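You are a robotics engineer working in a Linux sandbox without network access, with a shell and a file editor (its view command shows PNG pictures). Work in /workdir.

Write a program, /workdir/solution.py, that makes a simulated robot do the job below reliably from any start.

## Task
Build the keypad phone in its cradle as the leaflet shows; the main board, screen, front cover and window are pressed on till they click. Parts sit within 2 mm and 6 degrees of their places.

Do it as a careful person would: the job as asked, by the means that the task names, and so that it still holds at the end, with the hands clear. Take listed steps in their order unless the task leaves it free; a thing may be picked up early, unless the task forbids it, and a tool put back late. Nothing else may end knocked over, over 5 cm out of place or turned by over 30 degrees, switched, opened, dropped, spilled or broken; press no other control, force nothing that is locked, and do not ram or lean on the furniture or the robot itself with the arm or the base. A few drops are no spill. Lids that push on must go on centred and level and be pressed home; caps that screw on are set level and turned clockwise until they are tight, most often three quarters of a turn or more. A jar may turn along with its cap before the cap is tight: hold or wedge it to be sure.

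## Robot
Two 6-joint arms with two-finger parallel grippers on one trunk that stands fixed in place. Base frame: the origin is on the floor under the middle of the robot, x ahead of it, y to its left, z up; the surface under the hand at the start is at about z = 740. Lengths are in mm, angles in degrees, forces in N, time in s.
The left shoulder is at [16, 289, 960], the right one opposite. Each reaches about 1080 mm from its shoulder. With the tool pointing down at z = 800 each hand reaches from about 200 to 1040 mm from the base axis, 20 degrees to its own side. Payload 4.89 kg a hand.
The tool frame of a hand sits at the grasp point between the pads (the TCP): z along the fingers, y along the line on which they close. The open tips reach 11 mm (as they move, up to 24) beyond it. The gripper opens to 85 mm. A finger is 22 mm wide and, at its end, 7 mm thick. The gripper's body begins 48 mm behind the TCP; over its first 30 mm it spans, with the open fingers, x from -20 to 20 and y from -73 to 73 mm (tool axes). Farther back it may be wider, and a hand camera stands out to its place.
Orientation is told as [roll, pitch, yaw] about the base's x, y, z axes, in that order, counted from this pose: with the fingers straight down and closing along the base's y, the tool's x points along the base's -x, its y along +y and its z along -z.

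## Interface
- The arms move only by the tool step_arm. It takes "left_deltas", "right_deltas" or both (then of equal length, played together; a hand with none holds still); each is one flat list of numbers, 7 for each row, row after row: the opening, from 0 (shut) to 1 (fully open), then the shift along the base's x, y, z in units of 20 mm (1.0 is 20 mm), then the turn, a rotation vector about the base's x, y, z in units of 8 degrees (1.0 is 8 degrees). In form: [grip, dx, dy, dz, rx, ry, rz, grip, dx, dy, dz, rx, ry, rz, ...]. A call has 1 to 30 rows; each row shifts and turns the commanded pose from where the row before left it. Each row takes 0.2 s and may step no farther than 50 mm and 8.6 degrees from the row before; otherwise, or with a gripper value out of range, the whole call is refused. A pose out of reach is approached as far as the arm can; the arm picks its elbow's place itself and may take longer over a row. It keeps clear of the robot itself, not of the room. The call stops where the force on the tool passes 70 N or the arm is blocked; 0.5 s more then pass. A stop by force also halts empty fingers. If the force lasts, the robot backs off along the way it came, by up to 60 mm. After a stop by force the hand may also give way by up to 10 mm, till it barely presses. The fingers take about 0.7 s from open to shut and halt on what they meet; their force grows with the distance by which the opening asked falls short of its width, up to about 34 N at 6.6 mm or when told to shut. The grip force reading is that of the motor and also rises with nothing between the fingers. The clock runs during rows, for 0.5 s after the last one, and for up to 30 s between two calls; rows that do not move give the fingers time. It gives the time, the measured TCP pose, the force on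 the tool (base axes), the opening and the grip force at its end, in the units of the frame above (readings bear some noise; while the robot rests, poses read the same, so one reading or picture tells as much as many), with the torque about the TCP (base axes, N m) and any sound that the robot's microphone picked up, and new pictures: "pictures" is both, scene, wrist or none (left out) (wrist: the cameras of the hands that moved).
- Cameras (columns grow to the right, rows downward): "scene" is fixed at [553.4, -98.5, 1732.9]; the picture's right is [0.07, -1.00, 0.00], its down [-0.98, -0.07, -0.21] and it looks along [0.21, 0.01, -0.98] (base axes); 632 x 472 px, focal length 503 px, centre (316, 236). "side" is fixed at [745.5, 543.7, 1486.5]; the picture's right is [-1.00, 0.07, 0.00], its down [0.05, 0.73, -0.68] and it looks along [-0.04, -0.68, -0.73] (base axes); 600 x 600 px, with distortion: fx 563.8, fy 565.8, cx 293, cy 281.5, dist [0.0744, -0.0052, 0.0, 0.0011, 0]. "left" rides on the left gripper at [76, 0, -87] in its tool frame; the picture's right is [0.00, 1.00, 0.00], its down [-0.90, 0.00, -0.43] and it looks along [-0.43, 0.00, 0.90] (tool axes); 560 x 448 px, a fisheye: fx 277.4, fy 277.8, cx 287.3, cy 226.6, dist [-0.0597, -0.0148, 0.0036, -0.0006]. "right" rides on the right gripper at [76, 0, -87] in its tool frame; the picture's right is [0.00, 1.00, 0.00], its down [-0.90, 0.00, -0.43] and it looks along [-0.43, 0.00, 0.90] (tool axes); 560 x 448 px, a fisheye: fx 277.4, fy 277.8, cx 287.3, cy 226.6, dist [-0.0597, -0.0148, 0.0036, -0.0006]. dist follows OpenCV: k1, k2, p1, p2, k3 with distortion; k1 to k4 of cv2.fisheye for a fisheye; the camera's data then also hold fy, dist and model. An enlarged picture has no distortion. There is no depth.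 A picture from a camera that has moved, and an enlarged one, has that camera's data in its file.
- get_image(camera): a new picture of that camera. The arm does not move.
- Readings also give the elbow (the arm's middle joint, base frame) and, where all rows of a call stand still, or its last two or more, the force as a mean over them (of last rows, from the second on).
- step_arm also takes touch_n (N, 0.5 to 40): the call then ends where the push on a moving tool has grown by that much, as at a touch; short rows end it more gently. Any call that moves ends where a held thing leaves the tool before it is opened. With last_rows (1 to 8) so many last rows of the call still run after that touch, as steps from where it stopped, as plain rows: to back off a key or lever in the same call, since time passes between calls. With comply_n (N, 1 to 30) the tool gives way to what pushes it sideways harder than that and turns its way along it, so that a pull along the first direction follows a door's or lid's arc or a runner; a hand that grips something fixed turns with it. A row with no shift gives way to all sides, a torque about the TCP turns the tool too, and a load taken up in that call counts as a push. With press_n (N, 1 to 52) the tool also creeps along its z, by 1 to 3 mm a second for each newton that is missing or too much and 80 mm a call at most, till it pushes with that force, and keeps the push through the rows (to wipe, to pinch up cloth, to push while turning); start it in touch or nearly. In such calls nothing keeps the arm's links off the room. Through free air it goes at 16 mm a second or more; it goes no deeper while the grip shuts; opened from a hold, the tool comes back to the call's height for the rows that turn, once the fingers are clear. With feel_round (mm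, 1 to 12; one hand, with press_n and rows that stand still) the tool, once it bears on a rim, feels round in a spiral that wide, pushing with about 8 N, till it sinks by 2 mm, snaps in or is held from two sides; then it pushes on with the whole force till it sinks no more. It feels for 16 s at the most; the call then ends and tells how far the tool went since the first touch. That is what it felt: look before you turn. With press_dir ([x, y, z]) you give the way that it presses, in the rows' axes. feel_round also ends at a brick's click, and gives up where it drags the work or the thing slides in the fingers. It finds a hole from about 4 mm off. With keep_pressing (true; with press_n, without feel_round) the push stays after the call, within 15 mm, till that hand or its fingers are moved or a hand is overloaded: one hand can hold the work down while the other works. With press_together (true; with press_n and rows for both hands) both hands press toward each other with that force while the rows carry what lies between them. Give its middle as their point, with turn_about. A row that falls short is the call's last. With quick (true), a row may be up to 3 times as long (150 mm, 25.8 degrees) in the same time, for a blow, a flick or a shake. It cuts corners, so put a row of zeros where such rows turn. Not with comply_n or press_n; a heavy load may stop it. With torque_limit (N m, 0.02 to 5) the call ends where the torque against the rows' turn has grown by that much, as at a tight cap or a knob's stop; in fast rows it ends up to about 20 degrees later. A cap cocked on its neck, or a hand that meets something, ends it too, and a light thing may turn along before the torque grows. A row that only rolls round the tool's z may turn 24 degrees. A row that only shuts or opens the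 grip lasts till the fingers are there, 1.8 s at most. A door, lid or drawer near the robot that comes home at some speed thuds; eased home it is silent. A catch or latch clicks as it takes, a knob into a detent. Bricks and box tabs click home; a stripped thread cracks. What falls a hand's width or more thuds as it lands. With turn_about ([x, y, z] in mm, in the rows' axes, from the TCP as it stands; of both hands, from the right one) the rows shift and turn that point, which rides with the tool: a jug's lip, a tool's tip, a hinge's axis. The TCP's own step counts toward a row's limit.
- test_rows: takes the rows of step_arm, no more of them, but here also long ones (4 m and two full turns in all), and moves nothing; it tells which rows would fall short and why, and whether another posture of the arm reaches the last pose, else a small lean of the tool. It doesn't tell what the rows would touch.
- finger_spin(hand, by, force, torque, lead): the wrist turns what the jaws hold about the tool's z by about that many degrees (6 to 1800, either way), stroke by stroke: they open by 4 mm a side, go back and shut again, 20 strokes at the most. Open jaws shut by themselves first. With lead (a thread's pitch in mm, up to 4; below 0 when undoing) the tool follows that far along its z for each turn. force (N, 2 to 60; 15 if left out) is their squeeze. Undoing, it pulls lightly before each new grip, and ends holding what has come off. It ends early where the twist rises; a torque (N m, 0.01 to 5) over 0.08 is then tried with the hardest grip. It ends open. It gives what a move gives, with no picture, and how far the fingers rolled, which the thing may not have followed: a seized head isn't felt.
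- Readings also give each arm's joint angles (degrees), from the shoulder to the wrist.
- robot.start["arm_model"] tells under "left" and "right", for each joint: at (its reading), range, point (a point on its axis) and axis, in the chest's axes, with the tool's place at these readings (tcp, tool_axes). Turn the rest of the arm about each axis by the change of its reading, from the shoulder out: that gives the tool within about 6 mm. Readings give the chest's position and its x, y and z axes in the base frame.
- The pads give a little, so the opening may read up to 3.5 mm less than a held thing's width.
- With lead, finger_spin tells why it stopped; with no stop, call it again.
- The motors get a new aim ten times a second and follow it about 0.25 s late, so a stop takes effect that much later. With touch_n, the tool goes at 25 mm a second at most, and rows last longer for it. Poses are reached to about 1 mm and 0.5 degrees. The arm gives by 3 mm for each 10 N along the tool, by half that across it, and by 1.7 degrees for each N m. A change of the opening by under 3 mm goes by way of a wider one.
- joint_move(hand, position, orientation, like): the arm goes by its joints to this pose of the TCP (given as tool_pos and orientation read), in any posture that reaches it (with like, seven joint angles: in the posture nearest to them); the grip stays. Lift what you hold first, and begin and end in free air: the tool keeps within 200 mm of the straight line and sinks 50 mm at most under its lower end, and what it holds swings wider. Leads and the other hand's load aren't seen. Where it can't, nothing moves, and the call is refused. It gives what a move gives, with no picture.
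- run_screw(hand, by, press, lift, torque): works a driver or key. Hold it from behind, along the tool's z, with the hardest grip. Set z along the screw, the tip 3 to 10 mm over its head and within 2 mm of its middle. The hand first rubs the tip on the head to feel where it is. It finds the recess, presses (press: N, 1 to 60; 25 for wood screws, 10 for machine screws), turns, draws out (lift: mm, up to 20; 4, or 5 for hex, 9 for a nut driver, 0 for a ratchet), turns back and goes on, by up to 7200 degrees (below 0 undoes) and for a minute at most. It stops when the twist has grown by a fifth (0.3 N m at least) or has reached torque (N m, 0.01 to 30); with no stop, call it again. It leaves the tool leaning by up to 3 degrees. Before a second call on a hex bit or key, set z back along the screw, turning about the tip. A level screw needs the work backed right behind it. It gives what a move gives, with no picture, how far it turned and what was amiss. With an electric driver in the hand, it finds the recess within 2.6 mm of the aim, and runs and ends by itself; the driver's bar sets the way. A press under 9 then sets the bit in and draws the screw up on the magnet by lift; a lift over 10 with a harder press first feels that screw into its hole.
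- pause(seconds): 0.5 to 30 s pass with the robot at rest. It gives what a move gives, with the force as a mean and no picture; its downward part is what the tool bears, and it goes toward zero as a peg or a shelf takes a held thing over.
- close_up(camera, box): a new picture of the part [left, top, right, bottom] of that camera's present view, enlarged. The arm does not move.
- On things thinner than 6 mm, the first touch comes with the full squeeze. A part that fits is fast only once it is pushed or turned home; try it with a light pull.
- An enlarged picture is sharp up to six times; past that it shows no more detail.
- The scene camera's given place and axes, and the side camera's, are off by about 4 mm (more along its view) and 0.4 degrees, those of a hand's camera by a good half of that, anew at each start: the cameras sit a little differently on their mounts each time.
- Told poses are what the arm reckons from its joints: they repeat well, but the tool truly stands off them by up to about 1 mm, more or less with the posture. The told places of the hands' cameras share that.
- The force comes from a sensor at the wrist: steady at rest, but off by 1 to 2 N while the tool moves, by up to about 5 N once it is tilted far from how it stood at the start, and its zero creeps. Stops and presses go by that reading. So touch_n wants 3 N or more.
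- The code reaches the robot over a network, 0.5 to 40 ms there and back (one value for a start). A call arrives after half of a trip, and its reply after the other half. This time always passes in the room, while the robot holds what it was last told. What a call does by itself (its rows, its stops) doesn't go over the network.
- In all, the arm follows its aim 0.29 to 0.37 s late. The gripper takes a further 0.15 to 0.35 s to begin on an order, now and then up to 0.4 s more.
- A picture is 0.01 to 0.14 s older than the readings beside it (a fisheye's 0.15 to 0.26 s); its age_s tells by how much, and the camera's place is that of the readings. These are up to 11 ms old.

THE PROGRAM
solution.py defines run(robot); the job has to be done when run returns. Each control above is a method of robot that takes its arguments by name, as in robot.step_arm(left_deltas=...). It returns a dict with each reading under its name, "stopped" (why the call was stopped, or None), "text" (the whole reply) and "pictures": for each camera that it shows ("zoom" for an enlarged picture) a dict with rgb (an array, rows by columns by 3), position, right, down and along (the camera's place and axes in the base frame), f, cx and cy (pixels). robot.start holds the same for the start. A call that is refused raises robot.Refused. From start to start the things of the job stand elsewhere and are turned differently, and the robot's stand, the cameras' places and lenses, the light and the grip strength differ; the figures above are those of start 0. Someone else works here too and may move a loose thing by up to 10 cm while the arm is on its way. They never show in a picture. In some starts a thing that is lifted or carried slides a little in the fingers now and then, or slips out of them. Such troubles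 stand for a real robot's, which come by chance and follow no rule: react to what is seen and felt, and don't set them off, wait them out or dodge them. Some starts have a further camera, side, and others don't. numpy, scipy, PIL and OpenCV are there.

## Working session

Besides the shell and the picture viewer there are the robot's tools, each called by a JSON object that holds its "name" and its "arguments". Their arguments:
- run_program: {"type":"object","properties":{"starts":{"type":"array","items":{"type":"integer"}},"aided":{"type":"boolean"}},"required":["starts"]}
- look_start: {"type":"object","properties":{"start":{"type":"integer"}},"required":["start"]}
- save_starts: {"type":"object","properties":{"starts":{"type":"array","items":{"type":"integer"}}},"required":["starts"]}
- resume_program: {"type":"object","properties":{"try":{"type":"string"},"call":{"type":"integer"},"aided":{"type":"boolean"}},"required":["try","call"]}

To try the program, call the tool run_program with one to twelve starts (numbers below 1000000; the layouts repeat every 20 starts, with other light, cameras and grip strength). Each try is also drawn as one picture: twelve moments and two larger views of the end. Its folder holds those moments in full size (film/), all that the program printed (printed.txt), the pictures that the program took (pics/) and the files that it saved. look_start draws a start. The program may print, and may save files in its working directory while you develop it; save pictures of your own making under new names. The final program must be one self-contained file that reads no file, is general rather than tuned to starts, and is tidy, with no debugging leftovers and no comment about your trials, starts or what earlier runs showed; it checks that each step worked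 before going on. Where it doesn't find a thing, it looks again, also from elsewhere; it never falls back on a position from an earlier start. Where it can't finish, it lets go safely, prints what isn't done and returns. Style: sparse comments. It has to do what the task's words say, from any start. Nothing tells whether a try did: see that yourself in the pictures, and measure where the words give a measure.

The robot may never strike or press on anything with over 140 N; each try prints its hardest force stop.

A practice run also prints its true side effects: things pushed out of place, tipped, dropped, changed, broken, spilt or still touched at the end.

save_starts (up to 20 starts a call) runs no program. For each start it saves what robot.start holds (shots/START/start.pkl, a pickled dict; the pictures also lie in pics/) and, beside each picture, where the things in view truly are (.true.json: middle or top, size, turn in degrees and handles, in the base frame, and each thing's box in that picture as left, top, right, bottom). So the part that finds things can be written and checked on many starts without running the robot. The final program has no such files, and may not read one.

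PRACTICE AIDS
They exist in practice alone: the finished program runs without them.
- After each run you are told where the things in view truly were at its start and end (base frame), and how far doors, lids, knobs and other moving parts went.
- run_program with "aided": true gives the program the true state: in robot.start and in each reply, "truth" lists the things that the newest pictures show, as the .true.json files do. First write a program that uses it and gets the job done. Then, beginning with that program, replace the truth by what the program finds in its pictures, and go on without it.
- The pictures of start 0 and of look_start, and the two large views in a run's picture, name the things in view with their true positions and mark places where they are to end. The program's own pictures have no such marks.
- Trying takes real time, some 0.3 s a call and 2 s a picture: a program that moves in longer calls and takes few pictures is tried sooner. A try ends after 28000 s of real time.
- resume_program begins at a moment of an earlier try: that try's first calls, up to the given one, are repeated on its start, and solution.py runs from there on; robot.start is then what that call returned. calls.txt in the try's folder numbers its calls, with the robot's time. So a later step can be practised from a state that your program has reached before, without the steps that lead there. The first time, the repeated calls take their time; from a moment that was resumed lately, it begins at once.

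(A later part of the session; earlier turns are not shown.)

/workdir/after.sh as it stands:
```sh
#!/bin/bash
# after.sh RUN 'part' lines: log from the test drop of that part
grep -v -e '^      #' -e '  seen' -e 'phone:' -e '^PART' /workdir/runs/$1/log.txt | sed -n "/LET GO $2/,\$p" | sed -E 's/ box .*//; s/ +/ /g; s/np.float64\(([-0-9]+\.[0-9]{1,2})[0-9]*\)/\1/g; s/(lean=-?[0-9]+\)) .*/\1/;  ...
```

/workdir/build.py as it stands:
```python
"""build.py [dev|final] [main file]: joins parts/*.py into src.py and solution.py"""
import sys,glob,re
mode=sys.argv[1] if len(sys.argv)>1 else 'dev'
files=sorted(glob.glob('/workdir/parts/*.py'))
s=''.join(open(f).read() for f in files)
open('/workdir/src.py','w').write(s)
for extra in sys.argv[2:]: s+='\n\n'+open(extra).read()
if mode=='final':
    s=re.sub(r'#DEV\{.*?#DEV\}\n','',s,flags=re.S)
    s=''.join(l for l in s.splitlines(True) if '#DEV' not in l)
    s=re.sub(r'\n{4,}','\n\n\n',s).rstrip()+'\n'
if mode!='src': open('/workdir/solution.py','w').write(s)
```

{"name": "run_program", "arguments": {"starts": [1008,1013,2002,2009], "aided": true}}

```text
start 1008: the program ran to its end; ended at 1776 s after 872 calls; force stops 0; side effects: none; picture: runs/062_start1008/film.png
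truly, at the start (base frame, mm): back shell middle [591.0, 2.0, 745.0], turned -13.0 degrees; slim battery middle [771.0, 147.0, 754.0], turned -92.0 degrees; round loudspeaker middle [712.0, 186.0, 754.0], turned -92.0 degrees; vibration motor middle [711.0, 149.0, 754.0], turned -92.0 degrees; square camera middle [709.0, 109.0, 754.0], turned -92.0 degrees; torch lamp middle [662.0, 188.0, 754.0], turned -92.0 degrees; earpiece middle [661.0, 150.0, 753.0], turned -92.0 degrees; microphone middle [659.0, 110.0, 753.0], turned -92.0 degrees; number keypad middle [662.0, -180.0, 754.0], turned -87.0 degrees; call keypad middle [742.0, -254.0, 754.0], turned -87.0 degrees; main board middle [598.0, 152.0, 752.0], turned -92.0 degrees; small screen middle [737.0, -184.0, 753.0], turned -87.0 degrees; front cover middle [583.0, -236.0, 749.0], turned 72.0 degrees; screen window middle [666.0, -248.0, 752.0], turned -87.0 degrees; charge display middle [705.0, 385.0, 754.0], turned -90.0 degrees; button cap middle [638.0, 415.0, 756.0], turned -90.0 degrees
truly, at the end (base frame, mm): back shell middle [740.0, -40.0, 757.0], turned -90.0 degrees; slim battery middle [740.0, -17.0, 756.0], turned -90.0 degrees; round loudspeaker middle [733.0, -59.0, 756.0], turned -93.0 degrees; vibration motor middle [754.0, -59.0, 756.0], turned -90.0 degrees; square camera middle [741.0, -78.0, 756.0], turned -90.0 degrees; torch lamp middle [741.0, -90.0, 756.0], turned 87.0 degrees; earpiece middle [740.0, -92.0, 762.0], turned 90.0 degrees; microphone middle [737.0, 12.0, 762.0], turned -90.0 degrees; number keypad middle [741.0, -8.0, 764.0], turned -91.0 degrees; call keypad middle [740.0, -32.0, 764.0], turned -90.0 degrees; main board middle [740.0, -40.0, 761.0], turned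 -90.0 degrees; small screen middle [740.0, -64.0, 762.0], turned -90.0 degrees; front cover middle [740.0, -40.0, 762.0], turned -90.0 degrees; screen window middle [740.0, -65.0, 767.0], turned -90.0 degrees; button cap middle [638.0, 415.0, 756.0], turned -90.0 degrees; power bank lid middle [620.0, 640.0, 747.0], turned -90.0 degrees
Trouble: test drop.
Trouble: stopped in row 4 (left hand): the held thing left the tool.
Trouble: test drop.
Trouble: test drop.
Trouble: test drop.
Trouble: test drop.
Trouble: test drop.
Trouble: stopped in row 11 (right hand): the held thing left the tool.
Trouble: test drop.
Trouble: test drop.
Trouble: test drop.
Trouble: test drop.
Trouble: test drop.
Trouble: test drop.
Trouble: test drop.
The phone is built.

start 1013: the program ran to its end; ended at 1384 s after 724 calls; force stops 0; side effects: none; picture: runs/062_start1013/film.png
truly, at the start (base frame, mm): back shell middle [615.0, 10.0, 745.0], turned -33.0 degrees; slim battery middle [810.0, 277.0, 754.0], turned -86.0 degrees; round loudspeaker middle [747.0, 310.0, 754.0], turned -86.0 degrees; vibration motor middle [750.0, 272.0, 754.0], turned -86.0 degrees; square camera middle [753.0, 232.0, 754.0], turned -86.0 degrees; torch lamp middle [697.0, 306.0, 754.0], turned -86.0 degrees; earpiece middle [700.0, 268.0, 753.0], turned -86.0 degrees; microphone middle [703.0, 228.0, 753.0], turned -86.0 degrees; number keypad middle [671.0, -130.0, 754.0], turned -73.0 degrees; call keypad middle [766.0, -183.0, 754.0], turned -73.0 degrees; main board middle [637.0, 263.0, 752.0], turned -86.0 degrees; small screen middle [745.0, -116.0, 753.0], turned -73.0 degrees; front cover middle [590.0, -217.0, 749.0], turned 172.0 degrees; screen window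 middle [692.0, -195.0, 752.0], turned -73.0 degrees; fascia parts board middle [672.0, -168.0, 745.0], turned -73.0 degrees; small parts board middle [722.0, 270.0, 745.0], turned -86.0 degrees
truly, at the end (base frame, mm): back shell middle [740.0, 60.0, 757.0], turned -90.0 degrees; slim battery middle [740.0, 82.0, 756.0], turned -90.0 degrees; round loudspeaker middle [732.0, 40.0, 756.0], turned -96.0 degrees; vibration motor middle [754.0, 41.0, 756.0], turned -90.0 degrees; square camera middle [740.0, 21.0, 756.0], turned -90.0 degrees; torch lamp middle [740.0, 9.0, 756.0], turned -90.0 degrees; earpiece middle [741.0, 7.0, 762.0], turned -90.0 degrees; microphone middle [736.0, 112.0, 762.0], turned -90.0 degrees; number keypad middle [740.0, 92.0, 764.0], turned -90.0 degrees; call keypad middle [740.0, 67.0, 764.0], turned -90.0 degrees; main board middle [740.0, 60.0, 761.0], turned -90.0 degrees; small screen middle [740.0, 36.0, 762.0], turned -90.0 degrees; front cover middle [740.0, 60.0, 762.0], turned -90.0 degrees; screen window middle [740.0, 34.0, 767.0], turned -91.0 degrees; button cap middle [638.0, 515.0, 756.0], turned -90.0 degrees; charge display middle [705.0, 485.0, 754.0], turned -90.0 degrees
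Trouble: test drop.
Trouble: test drop.
Trouble: test drop.
Trouble: test drop.
Trouble: test drop.
Trouble: test drop.
Trouble: test drop.
Trouble: test drop.
Trouble: test drop.
Trouble: test drop.
Trouble: test drop.
Trouble: test drop.
Trouble: test drop.
Trouble: test drop.
The phone is built.

start 2002: the program ran to its end; ended at 2809 s after 1320 calls; force stops 0; side effects: none; picture: runs/062_start2002/film.png
truly, at the start (base frame, mm): back shell middle [542.0, -49.0, 745.0], turned -49.0 degrees; slim battery middle [677.0, 163.0, 754.0], turned -109.0 degrees; round loudspeaker middle [633.0, 219.0, 754.0], turned -109.0 degrees; vibration motor middle [621.0, 183.0, 754.0], turned -109.0 degrees; square camera middle [607.0, 145.0, 754.0], turned -109.0 degrees; torch lamp middle [586.0, 235.0, 754.0], turned -109.0 degrees; earpiece middle [573.0, 200.0, 753.0], turned -109.0 degrees; microphone middle [560.0, 162.0, 753.0], turned -109.0 degrees; number keypad middle [617.0, -205.0, 754.0], turned -88.0 degrees; call keypad middle [694.0, -281.0, 754.0], turned -88.0 degrees; main board middle [514.0, 220.0, 752.0], turned -109.0 degrees; small screen middle [692.0, -211.0, 753.0], turned -88.0 degrees; front cover middle [506.0, -259.0, 749.0], turned -150.0 degrees; screen window middle [618.0, -273.0, 752.0], turned -88.0 degrees; fascia parts board middle [608.0, -242.0, 745.0], turned -88.0 degrees; small parts board middle [594.0, 192.0, 745.0], turned -109.0 degrees
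truly, at the end (base frame, mm): back shell middle [640.0, -41.0, 757.0], turned -90.0 degrees; slim battery middle [641.0, -18.0, 756.0], turned -90.0 degrees; round loudspeaker middle [632.0, -59.0, 756.0], turned -120.0 degrees; vibration motor middle [653.0, -59.0, 756.0], turned 90.0 degrees; square camera middle [640.0, -79.0, 756.0], turned -90.0 degrees; torch lamp middle [642.0, -69.0, 759.0], turned -83.0 degrees; earpiece middle [573.0, 200.0, 753.0], turned -109.0 degrees; microphone middle [560.0, 162.0, 753.0], turned -109.0 degrees; number keypad middle [617.0, -205.0, 754.0], turned -88.0 degrees; call keypad middle [694.0, -281.0, 754.0], turned -88.0 degrees; main board middle [640.0, -41.0, 762.0], turned -90.0 degrees; small screen middle [692.0, -211.0, 753.0], turned -88.0 degrees; front cover middle [506.0, -259.0, 749.0], turned -150.0 degrees; screen window middle [618.0, -273.0, 752.0], turned -88.0 degrees; button cap middle [538.0, 415.0, 756.0], turned -90.0 degrees; charging board middle [605.0, 447.0, 758.0], turned -90.0 degrees
Trouble: test drop.
Trouble: test drop.
Trouble: test drop.
Trouble: test drop.
Trouble: test drop.
Trouble: the fingers missed the torch lamp.
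Trouble: the fingers missed the torch lamp.
Trouble: the fingers missed the torch lamp.
Trouble: the fingers missed the torch lamp.
Trouble: the fingers missed the torch lamp.
Trouble: the fingers missed the torch lamp.
Trouble: the fingers missed the torch lamp.
Trouble: the torch lamp was not where it had been.
Trouble: the fingers missed the torch lamp.
FAILED torch lamp
Trouble: test drop.
Trouble: the camera is not in its seat.
Trouble: the fingers missed the camera.
Trouble: the camera is not between the fingers.
Trouble: the fingers missed the camera.
Trouble: the fingers missed the camera.
Trouble: the camera is not between the fingers.
Trouble: the camera is not in its seat.
Trouble: the fingers missed the camera.
Trouble: the fingers missed the camera.
FAILED camera
Trouble: test drop.
Trouble: the main board is not in its seat.
Trouble: the main board is not in its seat.
Trouble: the main board is not in its seat.
Trouble: the main board is not in its seat.
Trouble: the main board is not in its seat.
Trouble: the main board is not in its seat.
Trouble: the main board is not in its seat.
Trouble: the main board is not in its seat.
Trouble: the main board is not in its seat.
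Stopped: it gave up.
Not built in: main board, screen, microphone, earpiece, call keypad, number keypad, front cover, window.

start 2009: the program ran to its end; ended at 2835 s after 1387 calls; force stops 0; side effects: none; picture: runs/062_start2009/film.png
truly, at the start (base frame, mm): back shell middle [650.0, 3.0, 745.0], turned -102.0 degrees; slim battery middle [744.0, 271.0, 754.0], turned -73.0 degrees; round loudspeaker middle [676.0, 290.0, 754.0], turned -73.0 degrees; vibration motor middle [687.0, 254.0, 754.0], turned -73.0 degrees; square camera middle [698.0, 215.0, 754.0], turned -73.0 degrees; torch lamp middle [628.0, 276.0, 754.0], turned -73.0 degrees; earpiece middle [639.0, 239.0, 753.0], turned -73.0 degrees; microphone middle [651.0, 201.0, 753.0], turned -73.0 degrees; number keypad middle [730.0, -168.0, 754.0], turned -92.0 degrees; call keypad middle [803.0, -248.0, 754.0], turned -92.0 degrees; main board middle [579.0, 221.0, 752.0], turned -73.0 degrees; small screen middle [805.0, -178.0, 753.0], turned -92.0 degrees; front cover middle [647.0, -202.0, 749.0], turned -92.0 degrees; screen window middle [728.0, -236.0, 752.0], turned -92.0 degrees; small parts board middle [660.0, 246.0, 745.0], turned -73.0 degrees; fascia parts board middle [719.0, -204.0, 745.0], turned -92.0 degrees
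truly, at the end (base frame, mm): back shell middle [740.0, 10.0, 757.0], turned -90.0 degrees; slim battery middle [740.0, 32.0, 756.0], turned -90.0 degrees; round loudspeaker middle [681.0, 254.0, 752.0], turned -77.0 degrees; vibration motor middle [753.0, -8.0, 756.0], turned -90.0 degrees; square camera middle [733.0, -8.0, 756.0], turned -78.0 degrees; torch lamp middle [740.0, -40.0, 756.0], turned 90.0 degrees; earpiece middle [740.0, -42.0, 762.0], turned 90.0 degrees; microphone middle [736.0, 63.0, 762.0], turned 89.0 degrees; number keypad middle [741.0, 42.0, 764.0], turned -90.0 degrees; call keypad middle [784.0, -163.0, 750.0], turned 103.0 degrees; main board middle [740.0, 10.0, 761.0], turned -90.0 degrees; small screen middle [740.0, -14.0, 762.0], turned -90.0 degrees; front cover middle [740.0, 10.0, 762.0], turned -90.0 degrees; screen window middle [740.0, -15.0, 767.0], turned -89.0 degrees; button cap middle [638.0, 465.0, 756.0], turned -90.0 degrees; charging board middle [705.0, 497.0, 758.0], turned -90.0 degrees
Trouble: test drop.
Trouble: test drop.
Trouble: test drop.
Trouble: test drop.
Trouble: the loudspeaker was not where it had been.
Trouble: the loudspeaker is not between the fingers.
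Trouble: the loudspeaker is not between the fingers.
Trouble: the loudspeaker is not between the fingers.
Trouble: the loudspeaker is not between the fingers.
Trouble: the loudspeaker is not between the fingers.
Trouble: the loudspeaker is not between the fingers.
Trouble: the loudspeaker is not between the fingers.
Trouble: the loudspeaker is not between the fingers.
FAILED loudspeaker
Trouble: test drop.
Trouble: test drop.
Trouble: the fingers missed the camera.
Trouble: the fingers missed the camera.
Trouble: the fingers missed the camera.
Trouble: the fingers missed the camera.
Trouble: the fingers missed the camera.
Trouble: the fingers missed the camera.
Trouble: the fingers missed the camera.
Trouble: the fingers missed the camera.
Trouble: the fingers missed the camera.
FAILED camera
Trouble: test drop.
Trouble: test drop.
Trouble: test drop.
Trouble: the left arm fell short.
Trouble: stopped in row 5 (left hand): the held thing left the tool.
Trouble: the microphone was not where it had been.
Trouble: the microphone was not where it had been.
Trouble: test drop.
Trouble: test drop.
Trouble: the fingers missed the call keypad.
Trouble: the call keypad was not where it had been.
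Trouble: the fingers missed the call keypad.
Trouble: the call keypad was not where it had been.
Trouble: the fingers missed the call keypad.
Trouble: the fingers missed the call keypad.
Trouble: the fingers missed the call keypad.
Trouble: the fingers missed the call keypad.
Trouble: the fingers missed the call keypad.
FAILED call keypad
Trouble: test drop.
Trouble: test drop.
Trouble: test drop.
The phone is built.
```

```bash
cd /workdir; ./after.sh 062_start2009 'loudspeaker' 17 | cut -c1-125; ./after.sh 062_start2002 'torch lamp' 12 | cut -c1-125;  ./after.sh 062_start2009 'call keypad' 12 | cut -c1-125
```

```text
 LET GO loudspeaker 269 mm before the seat of 304
TROUBLE test drop <58>.. <66>
 seek loudspeaker 0.6 [679.8 253.0 750.6 -77. 0 0. ] 10 <67>
 locate loudspeaker 0.3 [682.3 252.7 744.5 -1. 0 0. ] (18.1, 18.1, 4.7) <68>.. <76>
 seek loudspeaker 0.4 [685.0 261.5 746.5 -77. 0 -0. ] 10
TROUBLE the loudspeaker was not where it had been <77>
 locate loudspeaker 0.3 [682.0 252.7 744.5 -0.5 0 -0. ] (18.1, 18.1, 4.7) <78>
 seek loudspeaker 0.7 [683.0 254.0 747.4 -77. 0 0. ] 2
 not felt <79>
 grip [ 0 0. 18.1 1.3 9. 0 0. ] costs [0. 0.7 0.7 0.7] usual 0.0 <80>
 open fingers 0.2 [ -0.0 0.1 -25.4 -0.2 -0.1 0.1 ] 
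TROUBLE the loudspeaker is not between the fingers <81>
 locate loudspeaker 0.3 [681.7 252.8 744.5 -1. 0 -0. ] (18.1, 18.1, 4.7) <82>
 seek loudspeaker 0.7 [682.8 253.6 747.4 -90.5 0 0. ] 2
 not felt <83>
 grip [30. -3.7 18.1 -0.6 6. 0 0. ] costs [1.3 1.3 1.3 1.3] usual 13.53 <84>
 open fingers 0.2 [ 3.8 0.0 -23.5 -29.7 -0.1 -0.1] 
 LET GO torch lamp 24 mm before the seat of 331
TROUBLE test drop <87>
 changes [([644.3, -68.3, 755.3])]
 seek torch lamp 1.0 [642.4 -67.3 755.5 -80.8 34.0 -6.2 ] 2 <88>
 locate torch lamp 0.8 [642.4 -67.0 755.7 -80.9 33.6 -5.4] 
 not felt
 grip [ 90. 3.3 5.0 3.8 6. -32. -34. ] costs [3.5 6.0 6.3 6.6] usual 28.82 <89> <90>
 open fingers 0.6 [-15.2 0.1 -26.5 -89.6 0.1 -31.6] 
TROUBLE the fingers missed the torch lamp <91>
 locate torch lamp 0.6 [640.2 -67.2 759.3 -78.3 39.0 -7.5] 
 not felt
 grip [110. 13.5 4.7 1.5 8.3 0 -39. ] costs [2.3 2.3 2.3 2.4] usual 27.08 <92> <93>
 LET GO call keypad 180 mm before the seat of 273
TROUBLE test drop <284>.. <292>
 seek call keypad 0.6 [ 781.9 -158.1 748. -79.9 0 0. ] 10 <293>
 locate call keypad 0.4 [ 782.2 -160.6 748.1 -79.7 -25.2 0.4]  <294>.. <302>
 seek call keypad 0.6 [ 782.0 -158. 748.5 -79.6 0 -0. ] 10
 felt 1.8 pose [ 782.3 -161.0 749.9 -79.8 -25.2 0.5 ]
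 grip [90. -5.5 11.7 -2.9 6. 0 25. ] costs [0.8 0.9 1.0 1.3] usual 36.84 <303> <304>
 open fingers 0.4 [ 5.1 0.6 -21.7 -89.5 0.1 -0.0] 
TROUBLE the fingers missed the call keypad <305>
 locate call keypad 0.4 [ 773.5 -171.2 748.9 -91.4 0 -0. ] (13, 40, 5.56) <306>.. <314>
 seek call keypad 0.4 [ 801.1 -246.7 746.0 -92.3 -11.1 -17.7] 10
TROUBLE the call keypad was not where it had been <315>
```

```bash
cd /workdir && python3 build.py final && python3 -c "import solution" && awk 'length>120' solution.py | head; grep -n -i "DEV\|pickle\|open(\|truth" solution.py | head; wc solution.py
```

```text
 1397  9037 70024 solution.py
```

{"name": "run_program", "arguments": {"starts": [82,83,84,85,86,87,88,89,90,91,92,93]}}

```text
start 82: the program ran to its end; ended at 1085 s after 542 calls; force stops 0; side effects: none; picture: runs/063_start82/film.png
truly, at the start (base frame, mm): back shell middle [542.0, -49.0, 745.0], turned -49.0 degrees; slim battery middle [677.0, 163.0, 754.0], turned -109.0 degrees; round loudspeaker middle [633.0, 219.0, 754.0], turned -109.0 degrees; vibration motor middle [621.0, 183.0, 754.0], turned -109.0 degrees; square camera middle [607.0, 145.0, 754.0], turned -109.0 degrees; torch lamp middle [586.0, 235.0, 754.0], turned -109.0 degrees; earpiece middle [573.0, 200.0, 753.0], turned -109.0 degrees; microphone middle [560.0, 162.0, 753.0], turned -109.0 degrees; number keypad middle [617.0, -205.0, 754.0], turned -88.0 degrees; call keypad middle [694.0, -281.0, 754.0], turned -88.0 degrees; main board middle [514.0, 220.0, 752.0], turned -109.0 degrees; small screen middle [692.0, -211.0, 753.0], turned -88.0 degrees; front cover middle [506.0, -259.0, 749.0], turned -150.0 degrees; screen window middle [618.0, -273.0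, 752.0], turned -88.0 degrees; torch plate middle [680.0, 373.0, 753.0], turned -90.0 degrees; charge display middle [605.0, 385.0, 754.0], turned -90.0 degrees
truly, at the end (base frame, mm): back shell middle [640.0, -40.0, 757.0], turned -90.0 degrees; slim battery middle [641.0, -18.0, 756.0], turned -90.0 degrees; round loudspeaker middle [633.0, -58.0, 756.0], turned -89.0 degrees; vibration motor middle [654.0, -58.0, 756.0], turned -90.0 degrees; square camera middle [641.0, -78.0, 756.0], turned -92.0 degrees; torch lamp middle [640.0, -90.0, 756.0], turned -90.0 degrees; earpiece middle [641.0, -91.0, 762.0], turned -90.0 degrees; microphone middle [636.0, 13.0, 762.0], turned -90.0 degrees; number keypad middle [640.0, -8.0, 764.0], turned -90.0 degrees; call keypad middle [641.0, -32.0, 764.0], turned -90.0 degrees; main board middle [640.0, -40.0, 761.0], turned -90.0 degrees; small screen middle [640.0, -64.0, 762.0], turned -90.0 degrees; front cover middle [640.0, -40.0, 762.0], turned -90.0 degrees; screen window middle [640.0, -65.0, 767.0], turned -88.0 degrees; button cap middle [538.0, 415.0, 756.0], turned -90.0 degrees; charging board middle [605.0, 447.0, 758.0], turned -90.0 degrees
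Trouble: stopped in row 10 (right hand): the held thing left the tool.
Trouble: the fingers missed the back shell.
Trouble: the fingers missed the back shell.
Trouble: stopped in row 14 (right hand): the held thing left the tool.
The phone is built.

start 83: the program ran to its end; ended at 846 s after 443 calls; force stops 0; side effects: none; picture: runs/063_start83/film.png
truly, at the start (base frame, mm): back shell middle [584.0, 42.0, 745.0], turned -39.0 degrees; slim battery middle [723.0, 245.0, 754.0], turned -97.0 degrees; round loudspeaker middle [669.0, 290.0, 754.0], turned -97.0 degrees; vibration motor middle [664.0, 252.0, 754.0], turned -97.0 degrees; square camera middle [659.0, 212.0, 754.0], turned -97.0 degrees; torch lamp middle [619.0, 296.0, 754.0], turned -97.0 degrees; earpiece middle [614.0, 258.0, 753.0], turned -97.0 degrees; microphone middle [609.0, 218.0, 753.0], turned -97.0 degrees; number keypad middle [668.0, -177.0, 754.0], turned -106.0 degrees; call keypad middle [719.0, -273.0, 754.0], turned -106.0 degrees; main board middle [552.0, 266.0, 752.0], turned -97.0 degrees; small screen middle [738.0, -206.0, 753.0], turned -106.0 degrees; front cover middle [579.0, -189.0, 749.0], turned -106.0 degrees; screen window middle [649.0, -243.0, 752.0], turned -106.0 degrees; fascia parts board middle [649.0, -209.0, 745.0], turned -106.0 degrees; torch plate middle [730.0, 423.0, 753.0], turned -90.0 degrees
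truly, at the end (base frame, mm): back shell middle [690.0, 10.0, 757.0], turned -90.0 degrees; slim battery middle [690.0, 32.0, 756.0], turned -90.0 degrees; round loudspeaker middle [682.0, -9.0, 756.0], turned -90.0 degrees; vibration motor middle [703.0, -9.0, 756.0], turned -90.0 degrees; square camera middle [690.0, -28.0, 756.0], turned -90.0 degrees; torch lamp middle [690.0, -40.0, 756.0], turned -90.0 degrees; earpiece middle [690.0, -42.0, 762.0], turned -90.0 degrees; microphone middle [686.0, 62.0, 762.0], turned -91.0 degrees; number keypad middle [690.0, 42.0, 764.0], turned -90.0 degrees; call keypad middle [690.0, 18.0, 764.0], turned -90.0 degrees; main board middle [690.0, 10.0, 761.0], turned -90.0 degrees; small screen middle [690.0, -14.0, 762.0], turned -91.0 degrees; front cover middle [690.0, 10.0, 762.0], turned -90.0 degrees; screen window middle [690.0, -15.0, 767.0], turned -92.0 degrees; button cap middle [588.0, 465.0, 756.0], turned -90.0 degrees; charging board middle [655.0, 497.0, 758.0], turned -90.0 degrees
Trouble: the back shell was not where it had been.
The phone is built.

start 84: the program ran to its end; ended at 846 s after 443 calls; force stops 0; side effects: none; picture: runs/063_start84/film.png
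truly, at the start (base frame, mm): back shell middle [551.0, 46.0, 745.0], turned 172.0 degrees; slim battery middle [711.0, 273.0, 754.0], turned -70.0 degrees; round loudspeaker middle [642.0, 289.0, 754.0], turned -70.0 degrees; vibration motor middle [655.0, 253.0, 754.0], turned -70.0 degrees; square camera middle [668.0, 215.0, 754.0], turned -70.0 degrees; torch lamp middle [595.0, 272.0, 754.0], turned -70.0 degrees; earpiece middle [608.0, 236.0, 753.0], turned -70.0 degrees; microphone middle [621.0, 198.0, 753.0], turned -70.0 degrees; number keypad middle [677.0, -199.0, 754.0], turned -119.0 degrees; call keypad middle [705.0, -303.0, 754.0], turned -119.0 degrees; main board middle [548.0, 215.0, 752.0], turned -70.0 degrees; small screen middle [739.0, -242.0, 753.0], turned -119.0 degrees; front cover middle [588.0, -191.0, 749.0], turned -119.0 degrees; screen window middle [644.0, -258.0, 752.0], turned -119.0 degrees; fascia parts board middle [651.0, -225.0, 745.0], turned -119.0 degrees; small parts board middle [628.0, 243.0, 745.0], turned -70.0 degrees
truly, at the end (base frame, mm): back shell middle [690.0, 10.0, 757.0], turned -90.0 degrees; slim battery middle [690.0, 32.0, 756.0], turned -90.0 degrees; round loudspeaker middle [682.0, -9.0, 756.0], turned -91.0 degrees; vibration motor middle [703.0, -9.0, 756.0], turned -89.0 degrees; square camera middle [690.0, -28.0, 756.0], turned -90.0 degrees; torch lamp middle [690.0, -41.0, 756.0], turned -92.0 degrees; earpiece middle [690.0, -42.0, 762.0], turned -89.0 degrees; microphone middle [685.0, 62.0, 762.0], turned -90.0 degrees; number keypad middle [689.0, 42.0, 764.0], turned -90.0 degrees; call keypad middle [690.0, 17.0, 764.0], turned -90.0 degrees; main board middle [690.0, 10.0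, 761.0], turned -90.0 degrees; small screen middle [690.0, -14.0, 762.0], turned -90.0 degrees; front cover middle [690.0, 10.0, 762.0], turned -90.0 degrees; screen window middle [690.0, -15.0, 767.0], turned -91.0 degrees; button cap middle [588.0, 465.0, 756.0], turned -90.0 degrees; charging board middle [655.0, 497.0, 758.0], turned -90.0 degrees
The phone is built.

start 85: the program ran to its end; ended at 839 s after 432 calls; force stops 0; side effects: none; picture: runs/063_start85/film.png
truly, at the start (base frame, mm): back shell middle [528.0, -116.0, 745.0], turned -150.0 degrees; slim battery middle [732.0, 214.0, 754.0], turned -82.0 degrees; round loudspeaker middle [667.0, 243.0, 754.0], turned -82.0 degrees; vibration motor middle [673.0, 205.0, 754.0], turned -82.0 degrees; square camera middle [679.0, 166.0, 754.0], turned -82.0 degrees; torch lamp middle [618.0, 235.0, 754.0], turned -82.0 degrees; earpiece middle [624.0, 198.0, 753.0], turned -82.0 degrees; microphone middle [630.0, 158.0, 753.0], turned -82.0 degrees; number keypad middle [681.0, -250.0, 754.0], turned -91.0 degrees; call keypad middle [754.0, -330.0, 754.0], turned -91.0 degrees; main board middle [561.0, 188.0, 752.0], turned -82.0 degrees; small screen middle [756.0, -260.0, 753.0], turned -91.0 degrees; front cover middle [598.0, -284.0, 749.0], turned -91.0 degrees; screen window middle [679.0, -318.0, 752.0], turned -91.0 degrees; fascia parts board middle [670.0, -286.0, 745.0], turned -91.0 degrees; red scrap tray middle [730.0, -515.0, 750.0], turned -90.0 degrees
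truly, at the end (base frame, mm): back shell middle [690.0, -40.0, 757.0], turned -90.0 degrees; slim battery middle [690.0, -18.0, 756.0], turned -90.0 degrees; round loudspeaker middle [681.0, -59.0, 756.0], turned -91.0 degrees; vibration motor middle [703.0, -59.0, 756.0], turned -90.0 degrees; square camera middle [690.0, -79.0, 756.0], turned -90.0 degrees; torch lamp middle [690.0, -91.0, 756.0], turned -92.0 degrees; earpiece middle [690.0, -92.0, 762.0], turned -93.0 degrees; microphone middle [686.0, 12.0, 762.0], turned -90.0 degrees; number keypad middle [690.0, -8.0, 764.0], turned -91.0 degrees; call keypad middle [690.0, -33.0, 764.0], turned -91.0 degrees; main board middle [690.0, -40.0, 761.0], turned -90.0 degrees; small screen middle [690.0, -64.0, 762.0], turned -90.0 degrees; front cover middle [690.0, -40.0, 762.0], turned -90.0 degrees; screen window middle [690.0, -66.0, 767.0], turned -91.0 degrees; power bank lid middle [570.0, 640.0, 747.0], turned -90.0 degrees; charging board middle [655.0, 447.0, 758.0], turned -90.0 degrees
The phone is built.

start 86: the program ran to its end; ended at 839 s after 447 calls; force stops 0; side effects: none; picture: runs/063_start86/film.png
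truly, at the start (base frame, mm): back shell middle [499.0, -11.0, 745.0], turned -145.0 degrees; slim battery middle [634.0, 217.0, 754.0], turned -89.0 degrees; round loudspeaker middle [573.0, 254.0, 754.0], turned -89.0 degrees; vibration motor middle [574.0, 216.0, 754.0], turned -89.0 degrees; square camera middle [575.0, 176.0, 754.0], turned -89.0 degrees; torch lamp middle [523.0, 253.0, 754.0], turned -89.0 degrees; earpiece middle [524.0, 215.0, 753.0], turned -89.0 degrees; microphone middle [525.0, 175.0, 753.0], turned -89.0 degrees; number keypad middle [607.0, -133.0, 754.0], turned -85.0 degrees; call keypad middle [689.0, -204.0, 754.0], turned -85.0 degrees; main board middle [461.0, 213.0, 752.0], turned -89.0 degrees; small screen middle [682.0, -134.0, 753.0], turned -85.0 degrees; front cover middle [509.0, -196.0, 749.0], turned 38.0 degrees; screen window middle [613.0, -201.0, 752.0], turned -85.0 degrees; fascia parts board middle [600.0, -170.0, 745.0], turned -85.0 degrees; small parts board middle [546.0, 215.0, 745.0], turned -89.0 degrees
truly, at the end (base frame, mm): back shell middle [640.0, 10.0, 757.0], turned -90.0 degrees; slim battery middle [640.0, 32.0, 756.0], turned -90.0 degrees; round loudspeaker middle [632.0, -8.0, 756.0], turned -91.0 degrees; vibration motor middle [653.0, -9.0, 756.0], turned -90.0 degrees; square camera middle [640.0, -28.0, 756.0], turned -90.0 degrees; torch lamp middle [640.0, -40.0, 756.0], turned -88.0 degrees; earpiece middle [641.0, -42.0, 762.0], turned -90.0 degrees; microphone middle [637.0, 62.0, 762.0], turned -89.0 degrees; number keypad middle [641.0, 42.0, 764.0], turned -90.0 degrees; call keypad middle [641.0, 18.0, 764.0], turned -89.0 degrees; main board middle [640.0, 10.0,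 761.0], turned -90.0 degrees; small screen middle [641.0, -14.0, 762.0], turned -89.0 degrees; front cover middle [640.0, 10.0, 762.0], turned -90.0 degrees; screen window middle [640.0, -15.0, 767.0], turned -90.0 degrees; button cap middle [538.0, 465.0, 756.0], turned -90.0 degrees; charging board middle [605.0, 497.0, 758.0], turned -90.0 degrees
The phone is built.

start 87: the program ran to its end; ended at 997 s after 517 calls; force stops 0; side effects: none; picture: runs/063_start87/film.png
truly, at the start (base frame, mm): back shell middle [618.0, -103.0, 745.0], turned 129.0 degrees; slim battery middle [739.0, 119.0, 754.0], turned -82.0 degrees; round loudspeaker middle [674.0, 148.0, 754.0], turned -82.0 degrees; vibration motor middle [679.0, 111.0, 754.0], turned -82.0 degrees; square camera middle [685.0, 71.0, 754.0], turned -82.0 degrees; torch lamp middle [625.0, 141.0, 754.0], turned -82.0 degrees; earpiece middle [630.0, 104.0, 753.0], turned -82.0 degrees; microphone middle [635.0, 64.0, 753.0], turned -82.0 degrees; number keypad middle [744.0, -293.0, 754.0], turned -108.0 degrees; call keypad middle [791.0, -391.0, 754.0], turned -108.0 degrees; main board middle [567.0, 95.0, 752.0], turned -82.0 degrees; small screen middle [813.0, -324.0, 753.0], turned -108.0 degrees; front cover middle [655.0, -302.0, 749.0], turned -108.0 degrees; screen window middle [723.0, -358.0, 752.0], turned -108.0 degrees; small parts board middle [652.0, 107.0, 745.0], turned -82.0 degrees; charge display middle [705.0, 335.0, 754.0], turned -90.0 degrees
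truly, at the end (base frame, mm): back shell middle [740.0, -90.0, 757.0], turned -90.0 degrees; slim battery middle [740.0, -68.0, 756.0], turned -90.0 degrees; round loudspeaker middle [732.0, -110.0, 756.0], turned -90.0 degrees; vibration motor middle [752.0, -109.0, 756.0], turned -91.0 degrees; square camera middle [739.0, -129.0, 756.0], turned -90.0 degrees; torch lamp middle [740.0, -141.0, 756.0], turned -90.0 degrees; earpiece middle [740.0, -142.0, 762.0], turned -92.0 degrees; number keypad middle [740.0, -59.0, 764.0], turned -90.0 degrees; call keypad middle [740.0, -83.0, 764.0], turned -90.0 degrees; main board middle [740.0, -90.0, 761.0], turned -90.0 degrees; small screen middle [740.0, -114.0, 762.0], turned -90.0 degrees; front cover middle [740.0, -90.0, 762.0], turned -90.0 degrees; screen window middle [740.0, -116.0, 767.0], turned -91.0 degrees; power bank lid middle [620.0, 590.0, 747.0], turned -90.0 degrees; button cap middle [638.0, 365.0, 756.0], turned -90.0 degrees; charging board middle [705.0, 397.0, 758.0], turned -90.0 degrees
Trouble: stopped in row 11 (left hand): the held thing left the tool.
Trouble: stopped in row 11 (right hand): the held thing left the tool.
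Trouble: the fingers met something by the main board.
Trouble: stopped in row 4 (right hand): the held thing left the tool.
Trouble: stopped in row 5 (right hand): the held thing left the tool.
The phone is built.

start 88: the program ran to its end; ended at 992 s after 500 calls; force stops 0; side effects: none; picture: runs/063_start88/film.png
truly, at the start (base frame, mm): back shell middle [591.0, 2.0, 745.0], turned -13.0 degrees; slim battery middle [771.0, 147.0, 754.0], turned -92.0 degrees; round loudspeaker middle [712.0, 186.0, 754.0], turned -92.0 degrees; vibration motor middle [711.0, 149.0, 754.0], turned -92.0 degrees; square camera middle [709.0, 109.0, 754.0], turned -92.0 degrees; torch lamp middle [662.0, 188.0, 754.0], turned -92.0 degrees; earpiece middle [661.0, 150.0, 753.0], turned -92.0 degrees; microphone middle [659.0, 110.0, 753.0], turned -92.0 degrees; number keypad middle [662.0, -180.0, 754.0], turned -87.0 degrees; call keypad middle [742.0, -254.0, 754.0], turned -87.0 degrees; main board middle [598.0, 152.0, 752.0], turned -92.0 degrees; small screen middle [737.0, -184.0, 753.0], turned -87.0 degrees; front cover middle [583.0, -236.0, 749.0], turned 72.0 degrees; screen window middle [666.0, -248.0, 752.0], turned -87.0 degrees; charge display middle [705.0, 385.0, 754.0], turned -90.0 degrees; torch plate middle [780.0, 373.0, 753.0], turned -90.0 degrees
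truly, at the end (base frame, mm): back shell middle [740.0, -40.0, 757.0], turned -90.0 degrees; slim battery middle [740.0, -18.0, 756.0], turned -90.0 degrees; round loudspeaker middle [733.0, -59.0, 756.0], turned -90.0 degrees; vibration motor middle [754.0, -59.0, 756.0], turned -90.0 degrees; square camera middle [740.0, -78.0, 756.0], turned -90.0 degrees; torch lamp middle [740.0, -91.0, 756.0], turned -90.0 degrees; earpiece middle [740.0, -92.0, 762.0], turned -92.0 degrees; microphone middle [736.0, 12.0, 762.0], turned -90.0 degrees; number keypad middle [740.0, -8.0, 764.0], turned -90.0 degrees; call keypad middle [740.0, -32.0, 764.0], turned -90.0 degrees; main board middle [740.0, -40.0, 761.0], turned -90.0 degrees; small screen middle [740.0, -64.0, 762.0], turned -90.0 degrees; front cover middle [740.0, -40.0, 762.0], turned -90.0 degrees; screen window middle [740.0, -65.0, 767.0], turned -90.0 degrees; button cap middle [638.0, 415.0, 756.0], turned -90.0 degrees; power bank lid middle [620.0, 640.0, 747.0], turned -90.0 degrees
Trouble: stopped in row 6 (right hand): the held thing left the tool.
Trouble: stopped in row 11 (right hand): the held thing left the tool.
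The phone is built.

start 89: the program ran to its end; ended at 1058 s after 548 calls; force stops 0; side effects: none; picture: runs/063_start89/film.png
truly, at the start (base frame, mm): back shell middle [650.0, 3.0, 745.0], turned -102.0 degrees; slim battery middle [744.0, 271.0, 754.0], turned -73.0 degrees; round loudspeaker middle [676.0, 290.0, 754.0], turned -73.0 degrees; vibration motor middle [687.0, 254.0, 754.0], turned -73.0 degrees; square camera middle [698.0, 215.0, 754.0], turned -73.0 degrees; torch lamp middle [628.0, 276.0, 754.0], turned -73.0 degrees; earpiece middle [639.0, 239.0, 753.0], turned -73.0 degrees; microphone middle [651.0, 201.0, 753.0], turned -73.0 degrees; number keypad middle [730.0, -168.0, 754.0], turned -92.0 degrees; call keypad middle [803.0, -248.0, 754.0], turned -92.0 degrees; main board middle [579.0, 221.0, 752.0], turned -73.0 degrees; small screen middle [805.0, -178.0, 753.0], turned -92.0 degrees; front cover middle [647.0, -202.0, 749.0], turned -92.0 degrees; screen window middle [728.0, -236.0, 752.0], turned -92.0 degrees; small parts board middle [660.0, 246.0, 745.0], turned -73.0 degrees; fascia parts board middle [719.0, -204.0, 745.0], turned -92.0 degrees
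truly, at the end (base frame, mm): back shell middle [740.0, 10.0, 757.0], turned -90.0 degrees; slim battery middle [741.0, 32.0, 756.0], turned -90.0 degrees; round loudspeaker middle [733.0, -9.0, 756.0], turned -89.0 degrees; vibration motor middle [754.0, -9.0, 756.0], turned -90.0 degrees; square camera middle [740.0, -28.0, 756.0], turned -90.0 degrees; torch lamp middle [740.0, -40.0, 756.0], turned -90.0 degrees; earpiece middle [741.0, -42.0, 762.0], turned -89.0 degrees; microphone middle [736.0, 62.0, 762.0], turned -89.0 degrees; number keypad middle [741.0, 42.0, 764.0], turned -90.0 degrees; call keypad middle [741.0, 17.0, 764.0], turned -90.0 degrees; main board middle [740.0, 10.0, 761.0], turned -90.0 degrees; small screen middle [740.0, -14.0, 762.0], turned -90.0 degrees; front cover middle [740.0, 10.0, 762.0], turned -90.0 degrees; screen window middle [740.0, -16.0, 767.0], turned -90.0 degrees; charging board middle [705.0, 497.0, 758.0], turned -90.0 degrees; charge display middle [705.0, 435.0, 754.0], turned -90.0 degrees
Trouble: stopped in row 6 (left hand): the held thing left the tool.
Trouble: stopped in row 5 (left hand): the held thing left the tool.
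Trouble: the vibration motor does not show upright in its seat.
Trouble: stopped in row 9 (right hand): the held thing left the tool.
The phone is built.

start 90: the program ran to its end; ended at 929 s after 480 calls; force stops 0; side effects: none; picture: runs/063_start90/film.png
truly, at the start (base frame, mm): back shell middle [561.0, 116.0, 745.0], turned -43.0 degrees; slim battery middle [789.0, 326.0, 754.0], turned -85.0 degrees; round loudspeaker middle [726.0, 359.0, 754.0], turned -85.0 degrees; vibration motor middle [729.0, 321.0, 754.0], turned -85.0 degrees; square camera middle [732.0, 281.0, 754.0], turned -85.0 degrees; torch lamp middle [676.0, 355.0, 754.0], turned -85.0 degrees; earpiece middle [679.0, 317.0, 753.0], turned -85.0 degrees; microphone middle [682.0, 277.0, 753.0], turned -85.0 degrees; number keypad middle [689.0, -31.0, 754.0], turned -95.0 degrees; call keypad middle [758.0, -115.0, 754.0], turned -95.0 degrees; main board middle [616.0, 312.0, 752.0], turned -85.0 degrees; small screen middle [763.0, -45.0, 753.0], turned -95.0 degrees; front cover middle [575.0, -60.0, 749.0], turned 77.0 degrees; screen window middle [684.0, -99.0, 752.0], turned -95.0 degrees; charge display middle [655.0, 535.0, 754.0], turned -90.0 degrees; button cap middle [588.0, 565.0, 756.0], turned -90.0 degrees
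truly, at the end (base frame, mm): back shell middle [690.0, 110.0, 757.0], turned -90.0 degrees; slim battery middle [690.0, 132.0, 756.0], turned -90.0 degrees; round loudspeaker middle [682.0, 90.0, 756.0], turned -90.0 degrees; vibration motor middle [703.0, 90.0, 756.0], turned -90.0 degrees; square camera middle [690.0, 71.0, 756.0], turned -89.0 degrees; torch lamp middle [690.0, 59.0, 756.0], turned -90.0 degrees; earpiece middle [690.0, 57.0, 762.0], turned -91.0 degrees; microphone middle [686.0, 162.0, 762.0], turned -90.0 degrees; number keypad middle [690.0, 141.0, 764.0], turned -90.0 degrees; call keypad middle [690.0, 117.0, 764.0], turned -90.0 degrees; main board middle [690.0, 110.0, 761.0], turned -90.0 degrees; small screen middle [690.0, 86.0, 762.0], turned -90.0 degrees; front cover middle [690.0, 110.0, 762.0], turned -90.0 degrees; screen window middle [690.0, 84.0, 767.0], turned -91.0 degrees; button cap middle [588.0, 565.0, 756.0], turned -90.0 degrees; charge display middle [655.0, 535.0, 754.0], turned -90.0 degrees
The phone is built.

start 91: the program ran to its end; ended at 843 s after 440 calls; force stops 0; side effects: none; picture: runs/063_start91/film.png
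truly, at the start (base frame, mm): back shell middle [777.0, 119.0, 745.0], turned -89.0 degrees; slim battery middle [702.0, 326.0, 754.0], turned -74.0 degrees; round loudspeaker middle [634.0, 345.0, 754.0], turned -74.0 degrees; vibration motor middle [645.0, 309.0, 754.0], turned -74.0 degrees; square camera middle [656.0, 271.0, 754.0], turned -74.0 degrees; torch lamp middle [586.0, 331.0, 754.0], turned -74.0 degrees; earpiece middle [597.0, 295.0, 753.0], turned -74.0 degrees; microphone middle [608.0, 257.0, 753.0], turned -74.0 degrees; number keypad middle [670.0, -123.0, 754.0], turned -96.0 degrees; call keypad middle [737.0, -208.0, 754.0], turned -96.0 degrees; main board middle [536.0, 277.0, 752.0], turned -74.0 degrees; small screen middle [744.0, -139.0, 753.0], turned -96.0 degrees; front cover middle [552.0, -161.0, 749.0], turned -136.0 degrees; screen window middle [663.0, -191.0, 752.0], turned -96.0 degrees; fascia parts board middle [656.0, -158.0, 745.0], turned -96.0 degrees; small parts board middle [618.0, 301.0, 745.0], turned -74.0 degrees
truly, at the end (base frame, mm): back shell middle [690.0, 60.0, 757.0], turned -90.0 degrees; slim battery middle [690.0, 82.0, 756.0], turned -90.0 degrees; round loudspeaker middle [682.0, 41.0, 756.0], turned -89.0 degrees; vibration motor middle [703.0, 41.0, 756.0], turned -91.0 degrees; square camera middle [689.0, 21.0, 756.0], turned -90.0 degrees; torch lamp middle [690.0, 9.0, 756.0], turned -90.0 degrees; earpiece middle [690.0, 8.0, 762.0], turned -89.0 degrees; microphone middle [687.0, 112.0, 762.0], turned -89.0 degrees; number keypad middle [690.0, 92.0, 764.0], turned -90.0 degrees; call keypad middle [690.0, 68.0, 764.0], turned -91.0 degrees; main board middle [690.0, 60.0, 761.0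], turned -90.0 degrees; small screen middle [690.0, 36.0, 762.0], turned -91.0 degrees; front cover middle [690.0, 60.0, 762.0], turned -91.0 degrees; screen window middle [690.0, 35.0, 767.0], turned -92.0 degrees; button cap middle [588.0, 515.0, 756.0], turned -90.0 degrees; charge display middle [655.0, 485.0, 754.0], turned -90.0 degrees
The phone is built.

start 92: the program ran to its end; ended at 987 s after 508 calls; force stops 0; side effects: none; picture: runs/063_start92/film.png
truly, at the start (base frame, mm): back shell middle [885.0, 53.0, 745.0], turned -135.0 degrees; slim battery middle [780.0, 253.0, 754.0], turned -88.0 degrees; round loudspeaker middle [718.0, 288.0, 754.0], turned -88.0 degrees; vibration motor middle [720.0, 250.0, 754.0], turned -88.0 degrees; square camera middle [722.0, 210.0, 754.0], turned -88.0 degrees; torch lamp middle [668.0, 286.0, 754.0], turned -88.0 degrees; earpiece middle [670.0, 248.0, 753.0], turned -88.0 degrees; microphone middle [672.0, 208.0, 753.0], turned -88.0 degrees; number keypad middle [839.0, -106.0, 754.0], turned -83.0 degrees; call keypad middle [922.0, -175.0, 754.0], turned -83.0 degrees; main board middle [607.0, 245.0, 752.0], turned -88.0 degrees; small screen middle [914.0, -105.0, 753.0], turned -83.0 degrees; front cover middle [761.0, -151.0, 749.0], turned -83.0 degrees; screen window middle [847.0, -173.0, 752.0], turned -83.0 degrees; small parts board middle [692.0, 249.0, 745.0], turned -88.0 degrees; button cap middle [688.0, 515.0, 756.0], turned -90.0 degrees
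truly, at the end (base frame, mm): back shell middle [790.0, 60.0, 757.0], turned -90.0 degrees; slim battery middle [790.0, 82.0, 756.0], turned -90.0 degrees; round loudspeaker middle [782.0, 41.0, 756.0], turned -90.0 degrees; vibration motor middle [803.0, 41.0, 756.0], turned -91.0 degrees; square camera middle [790.0, 22.0, 756.0], turned -91.0 degrees; torch lamp middle [789.0, 9.0, 756.0], turned -91.0 degrees; earpiece middle [790.0, 8.0, 762.0], turned -91.0 degrees; microphone middle [787.0, 112.0, 762.0], turned -90.0 degrees; number keypad middle [790.0, 92.0, 764.0], turned -90.0 degrees; call keypad middle [790.0, 68.0, 764.0], turned -90.0 degrees; main board middle [790.0, 60.0, 761.0], turned -90.0 degrees; small screen middle [790.0, 36.0, 762.0], turned -91.0 degrees; front cover middle [790.0, 60.0, 762.0], turned -90.0 degrees; screen window middle [790.0, 35.0, 767.0], turned -90.0 degrees; button cap middle [688.0, 515.0, 756.0], turned -90.0 degrees; charge display middle [755.0, 485.0, 754.0], turned -90.0 degrees
Trouble: the number keypad is not in its seat.
Trouble: the fingers missed the number keypad.
The phone is built.

start 93: the program ran to its end; ended at 835 s after 437 calls; force stops 0; side effects: none; picture: runs/063_start93/film.png
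truly, at the start (base frame, mm): back shell middle [615.0, 10.0, 745.0], turned -33.0 degrees; slim battery middle [810.0, 277.0, 754.0], turned -86.0 degrees; round loudspeaker middle [747.0, 310.0, 754.0], turned -86.0 degrees; vibration motor middle [750.0, 272.0, 754.0], turned -86.0 degrees; square camera middle [753.0, 232.0, 754.0], turned -86.0 degrees; torch lamp middle [697.0, 306.0, 754.0], turned -86.0 degrees; earpiece middle [700.0, 268.0, 753.0], turned -86.0 degrees; microphone middle [703.0, 228.0, 753.0], turned -86.0 degrees; number keypad middle [671.0, -130.0, 754.0], turned -73.0 degrees; call keypad middle [766.0, -183.0, 754.0], turned -73.0 degrees; main board middle [637.0, 263.0, 752.0], turned -86.0 degrees; small screen middle [745.0, -116.0, 753.0], turned -73.0 degrees; front cover middle [590.0, -217.0, 749.0], turned 172.0 degrees; screen window middle [692.0, -195.0, 752.0], turned -73.0 degrees; fascia parts board middle [672.0, -168.0, 745.0], turned -73.0 degrees; red scrap tray middle [780.0, -415.0, 750.0], turned -90.0 degrees
truly, at the end (base frame, mm): back shell middle [740.0, 60.0, 757.0], turned -90.0 degrees; slim battery middle [740.0, 83.0, 756.0], turned -90.0 degrees; round loudspeaker middle [732.0, 42.0, 756.0], turned -90.0 degrees; vibration motor middle [753.0, 41.0, 756.0], turned -90.0 degrees; square camera middle [740.0, 22.0, 756.0], turned -91.0 degrees; torch lamp middle [740.0, 10.0, 756.0], turned -91.0 degrees; earpiece middle [740.0, 8.0, 762.0], turned -89.0 degrees; microphone middle [736.0, 112.0, 762.0], turned -93.0 degrees; number keypad middle [740.0, 92.0, 764.0], turned -90.0 degrees; call keypad middle [740.0, 68.0, 764.0], turned -90.0 degrees; main board middle [740.0, 60.0, 761.0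], turned -90.0 degrees; small screen middle [740.0, 36.0, 762.0], turned -90.0 degrees; front cover middle [740.0, 60.0, 762.0], turned -90.0 degrees; screen window middle [740.0, 35.0, 767.0], turned -90.0 degrees; button cap middle [638.0, 515.0, 756.0], turned -90.0 degrees; charge display middle [705.0, 485.0, 754.0], turned -90.0 degrees
The phone is built.
```

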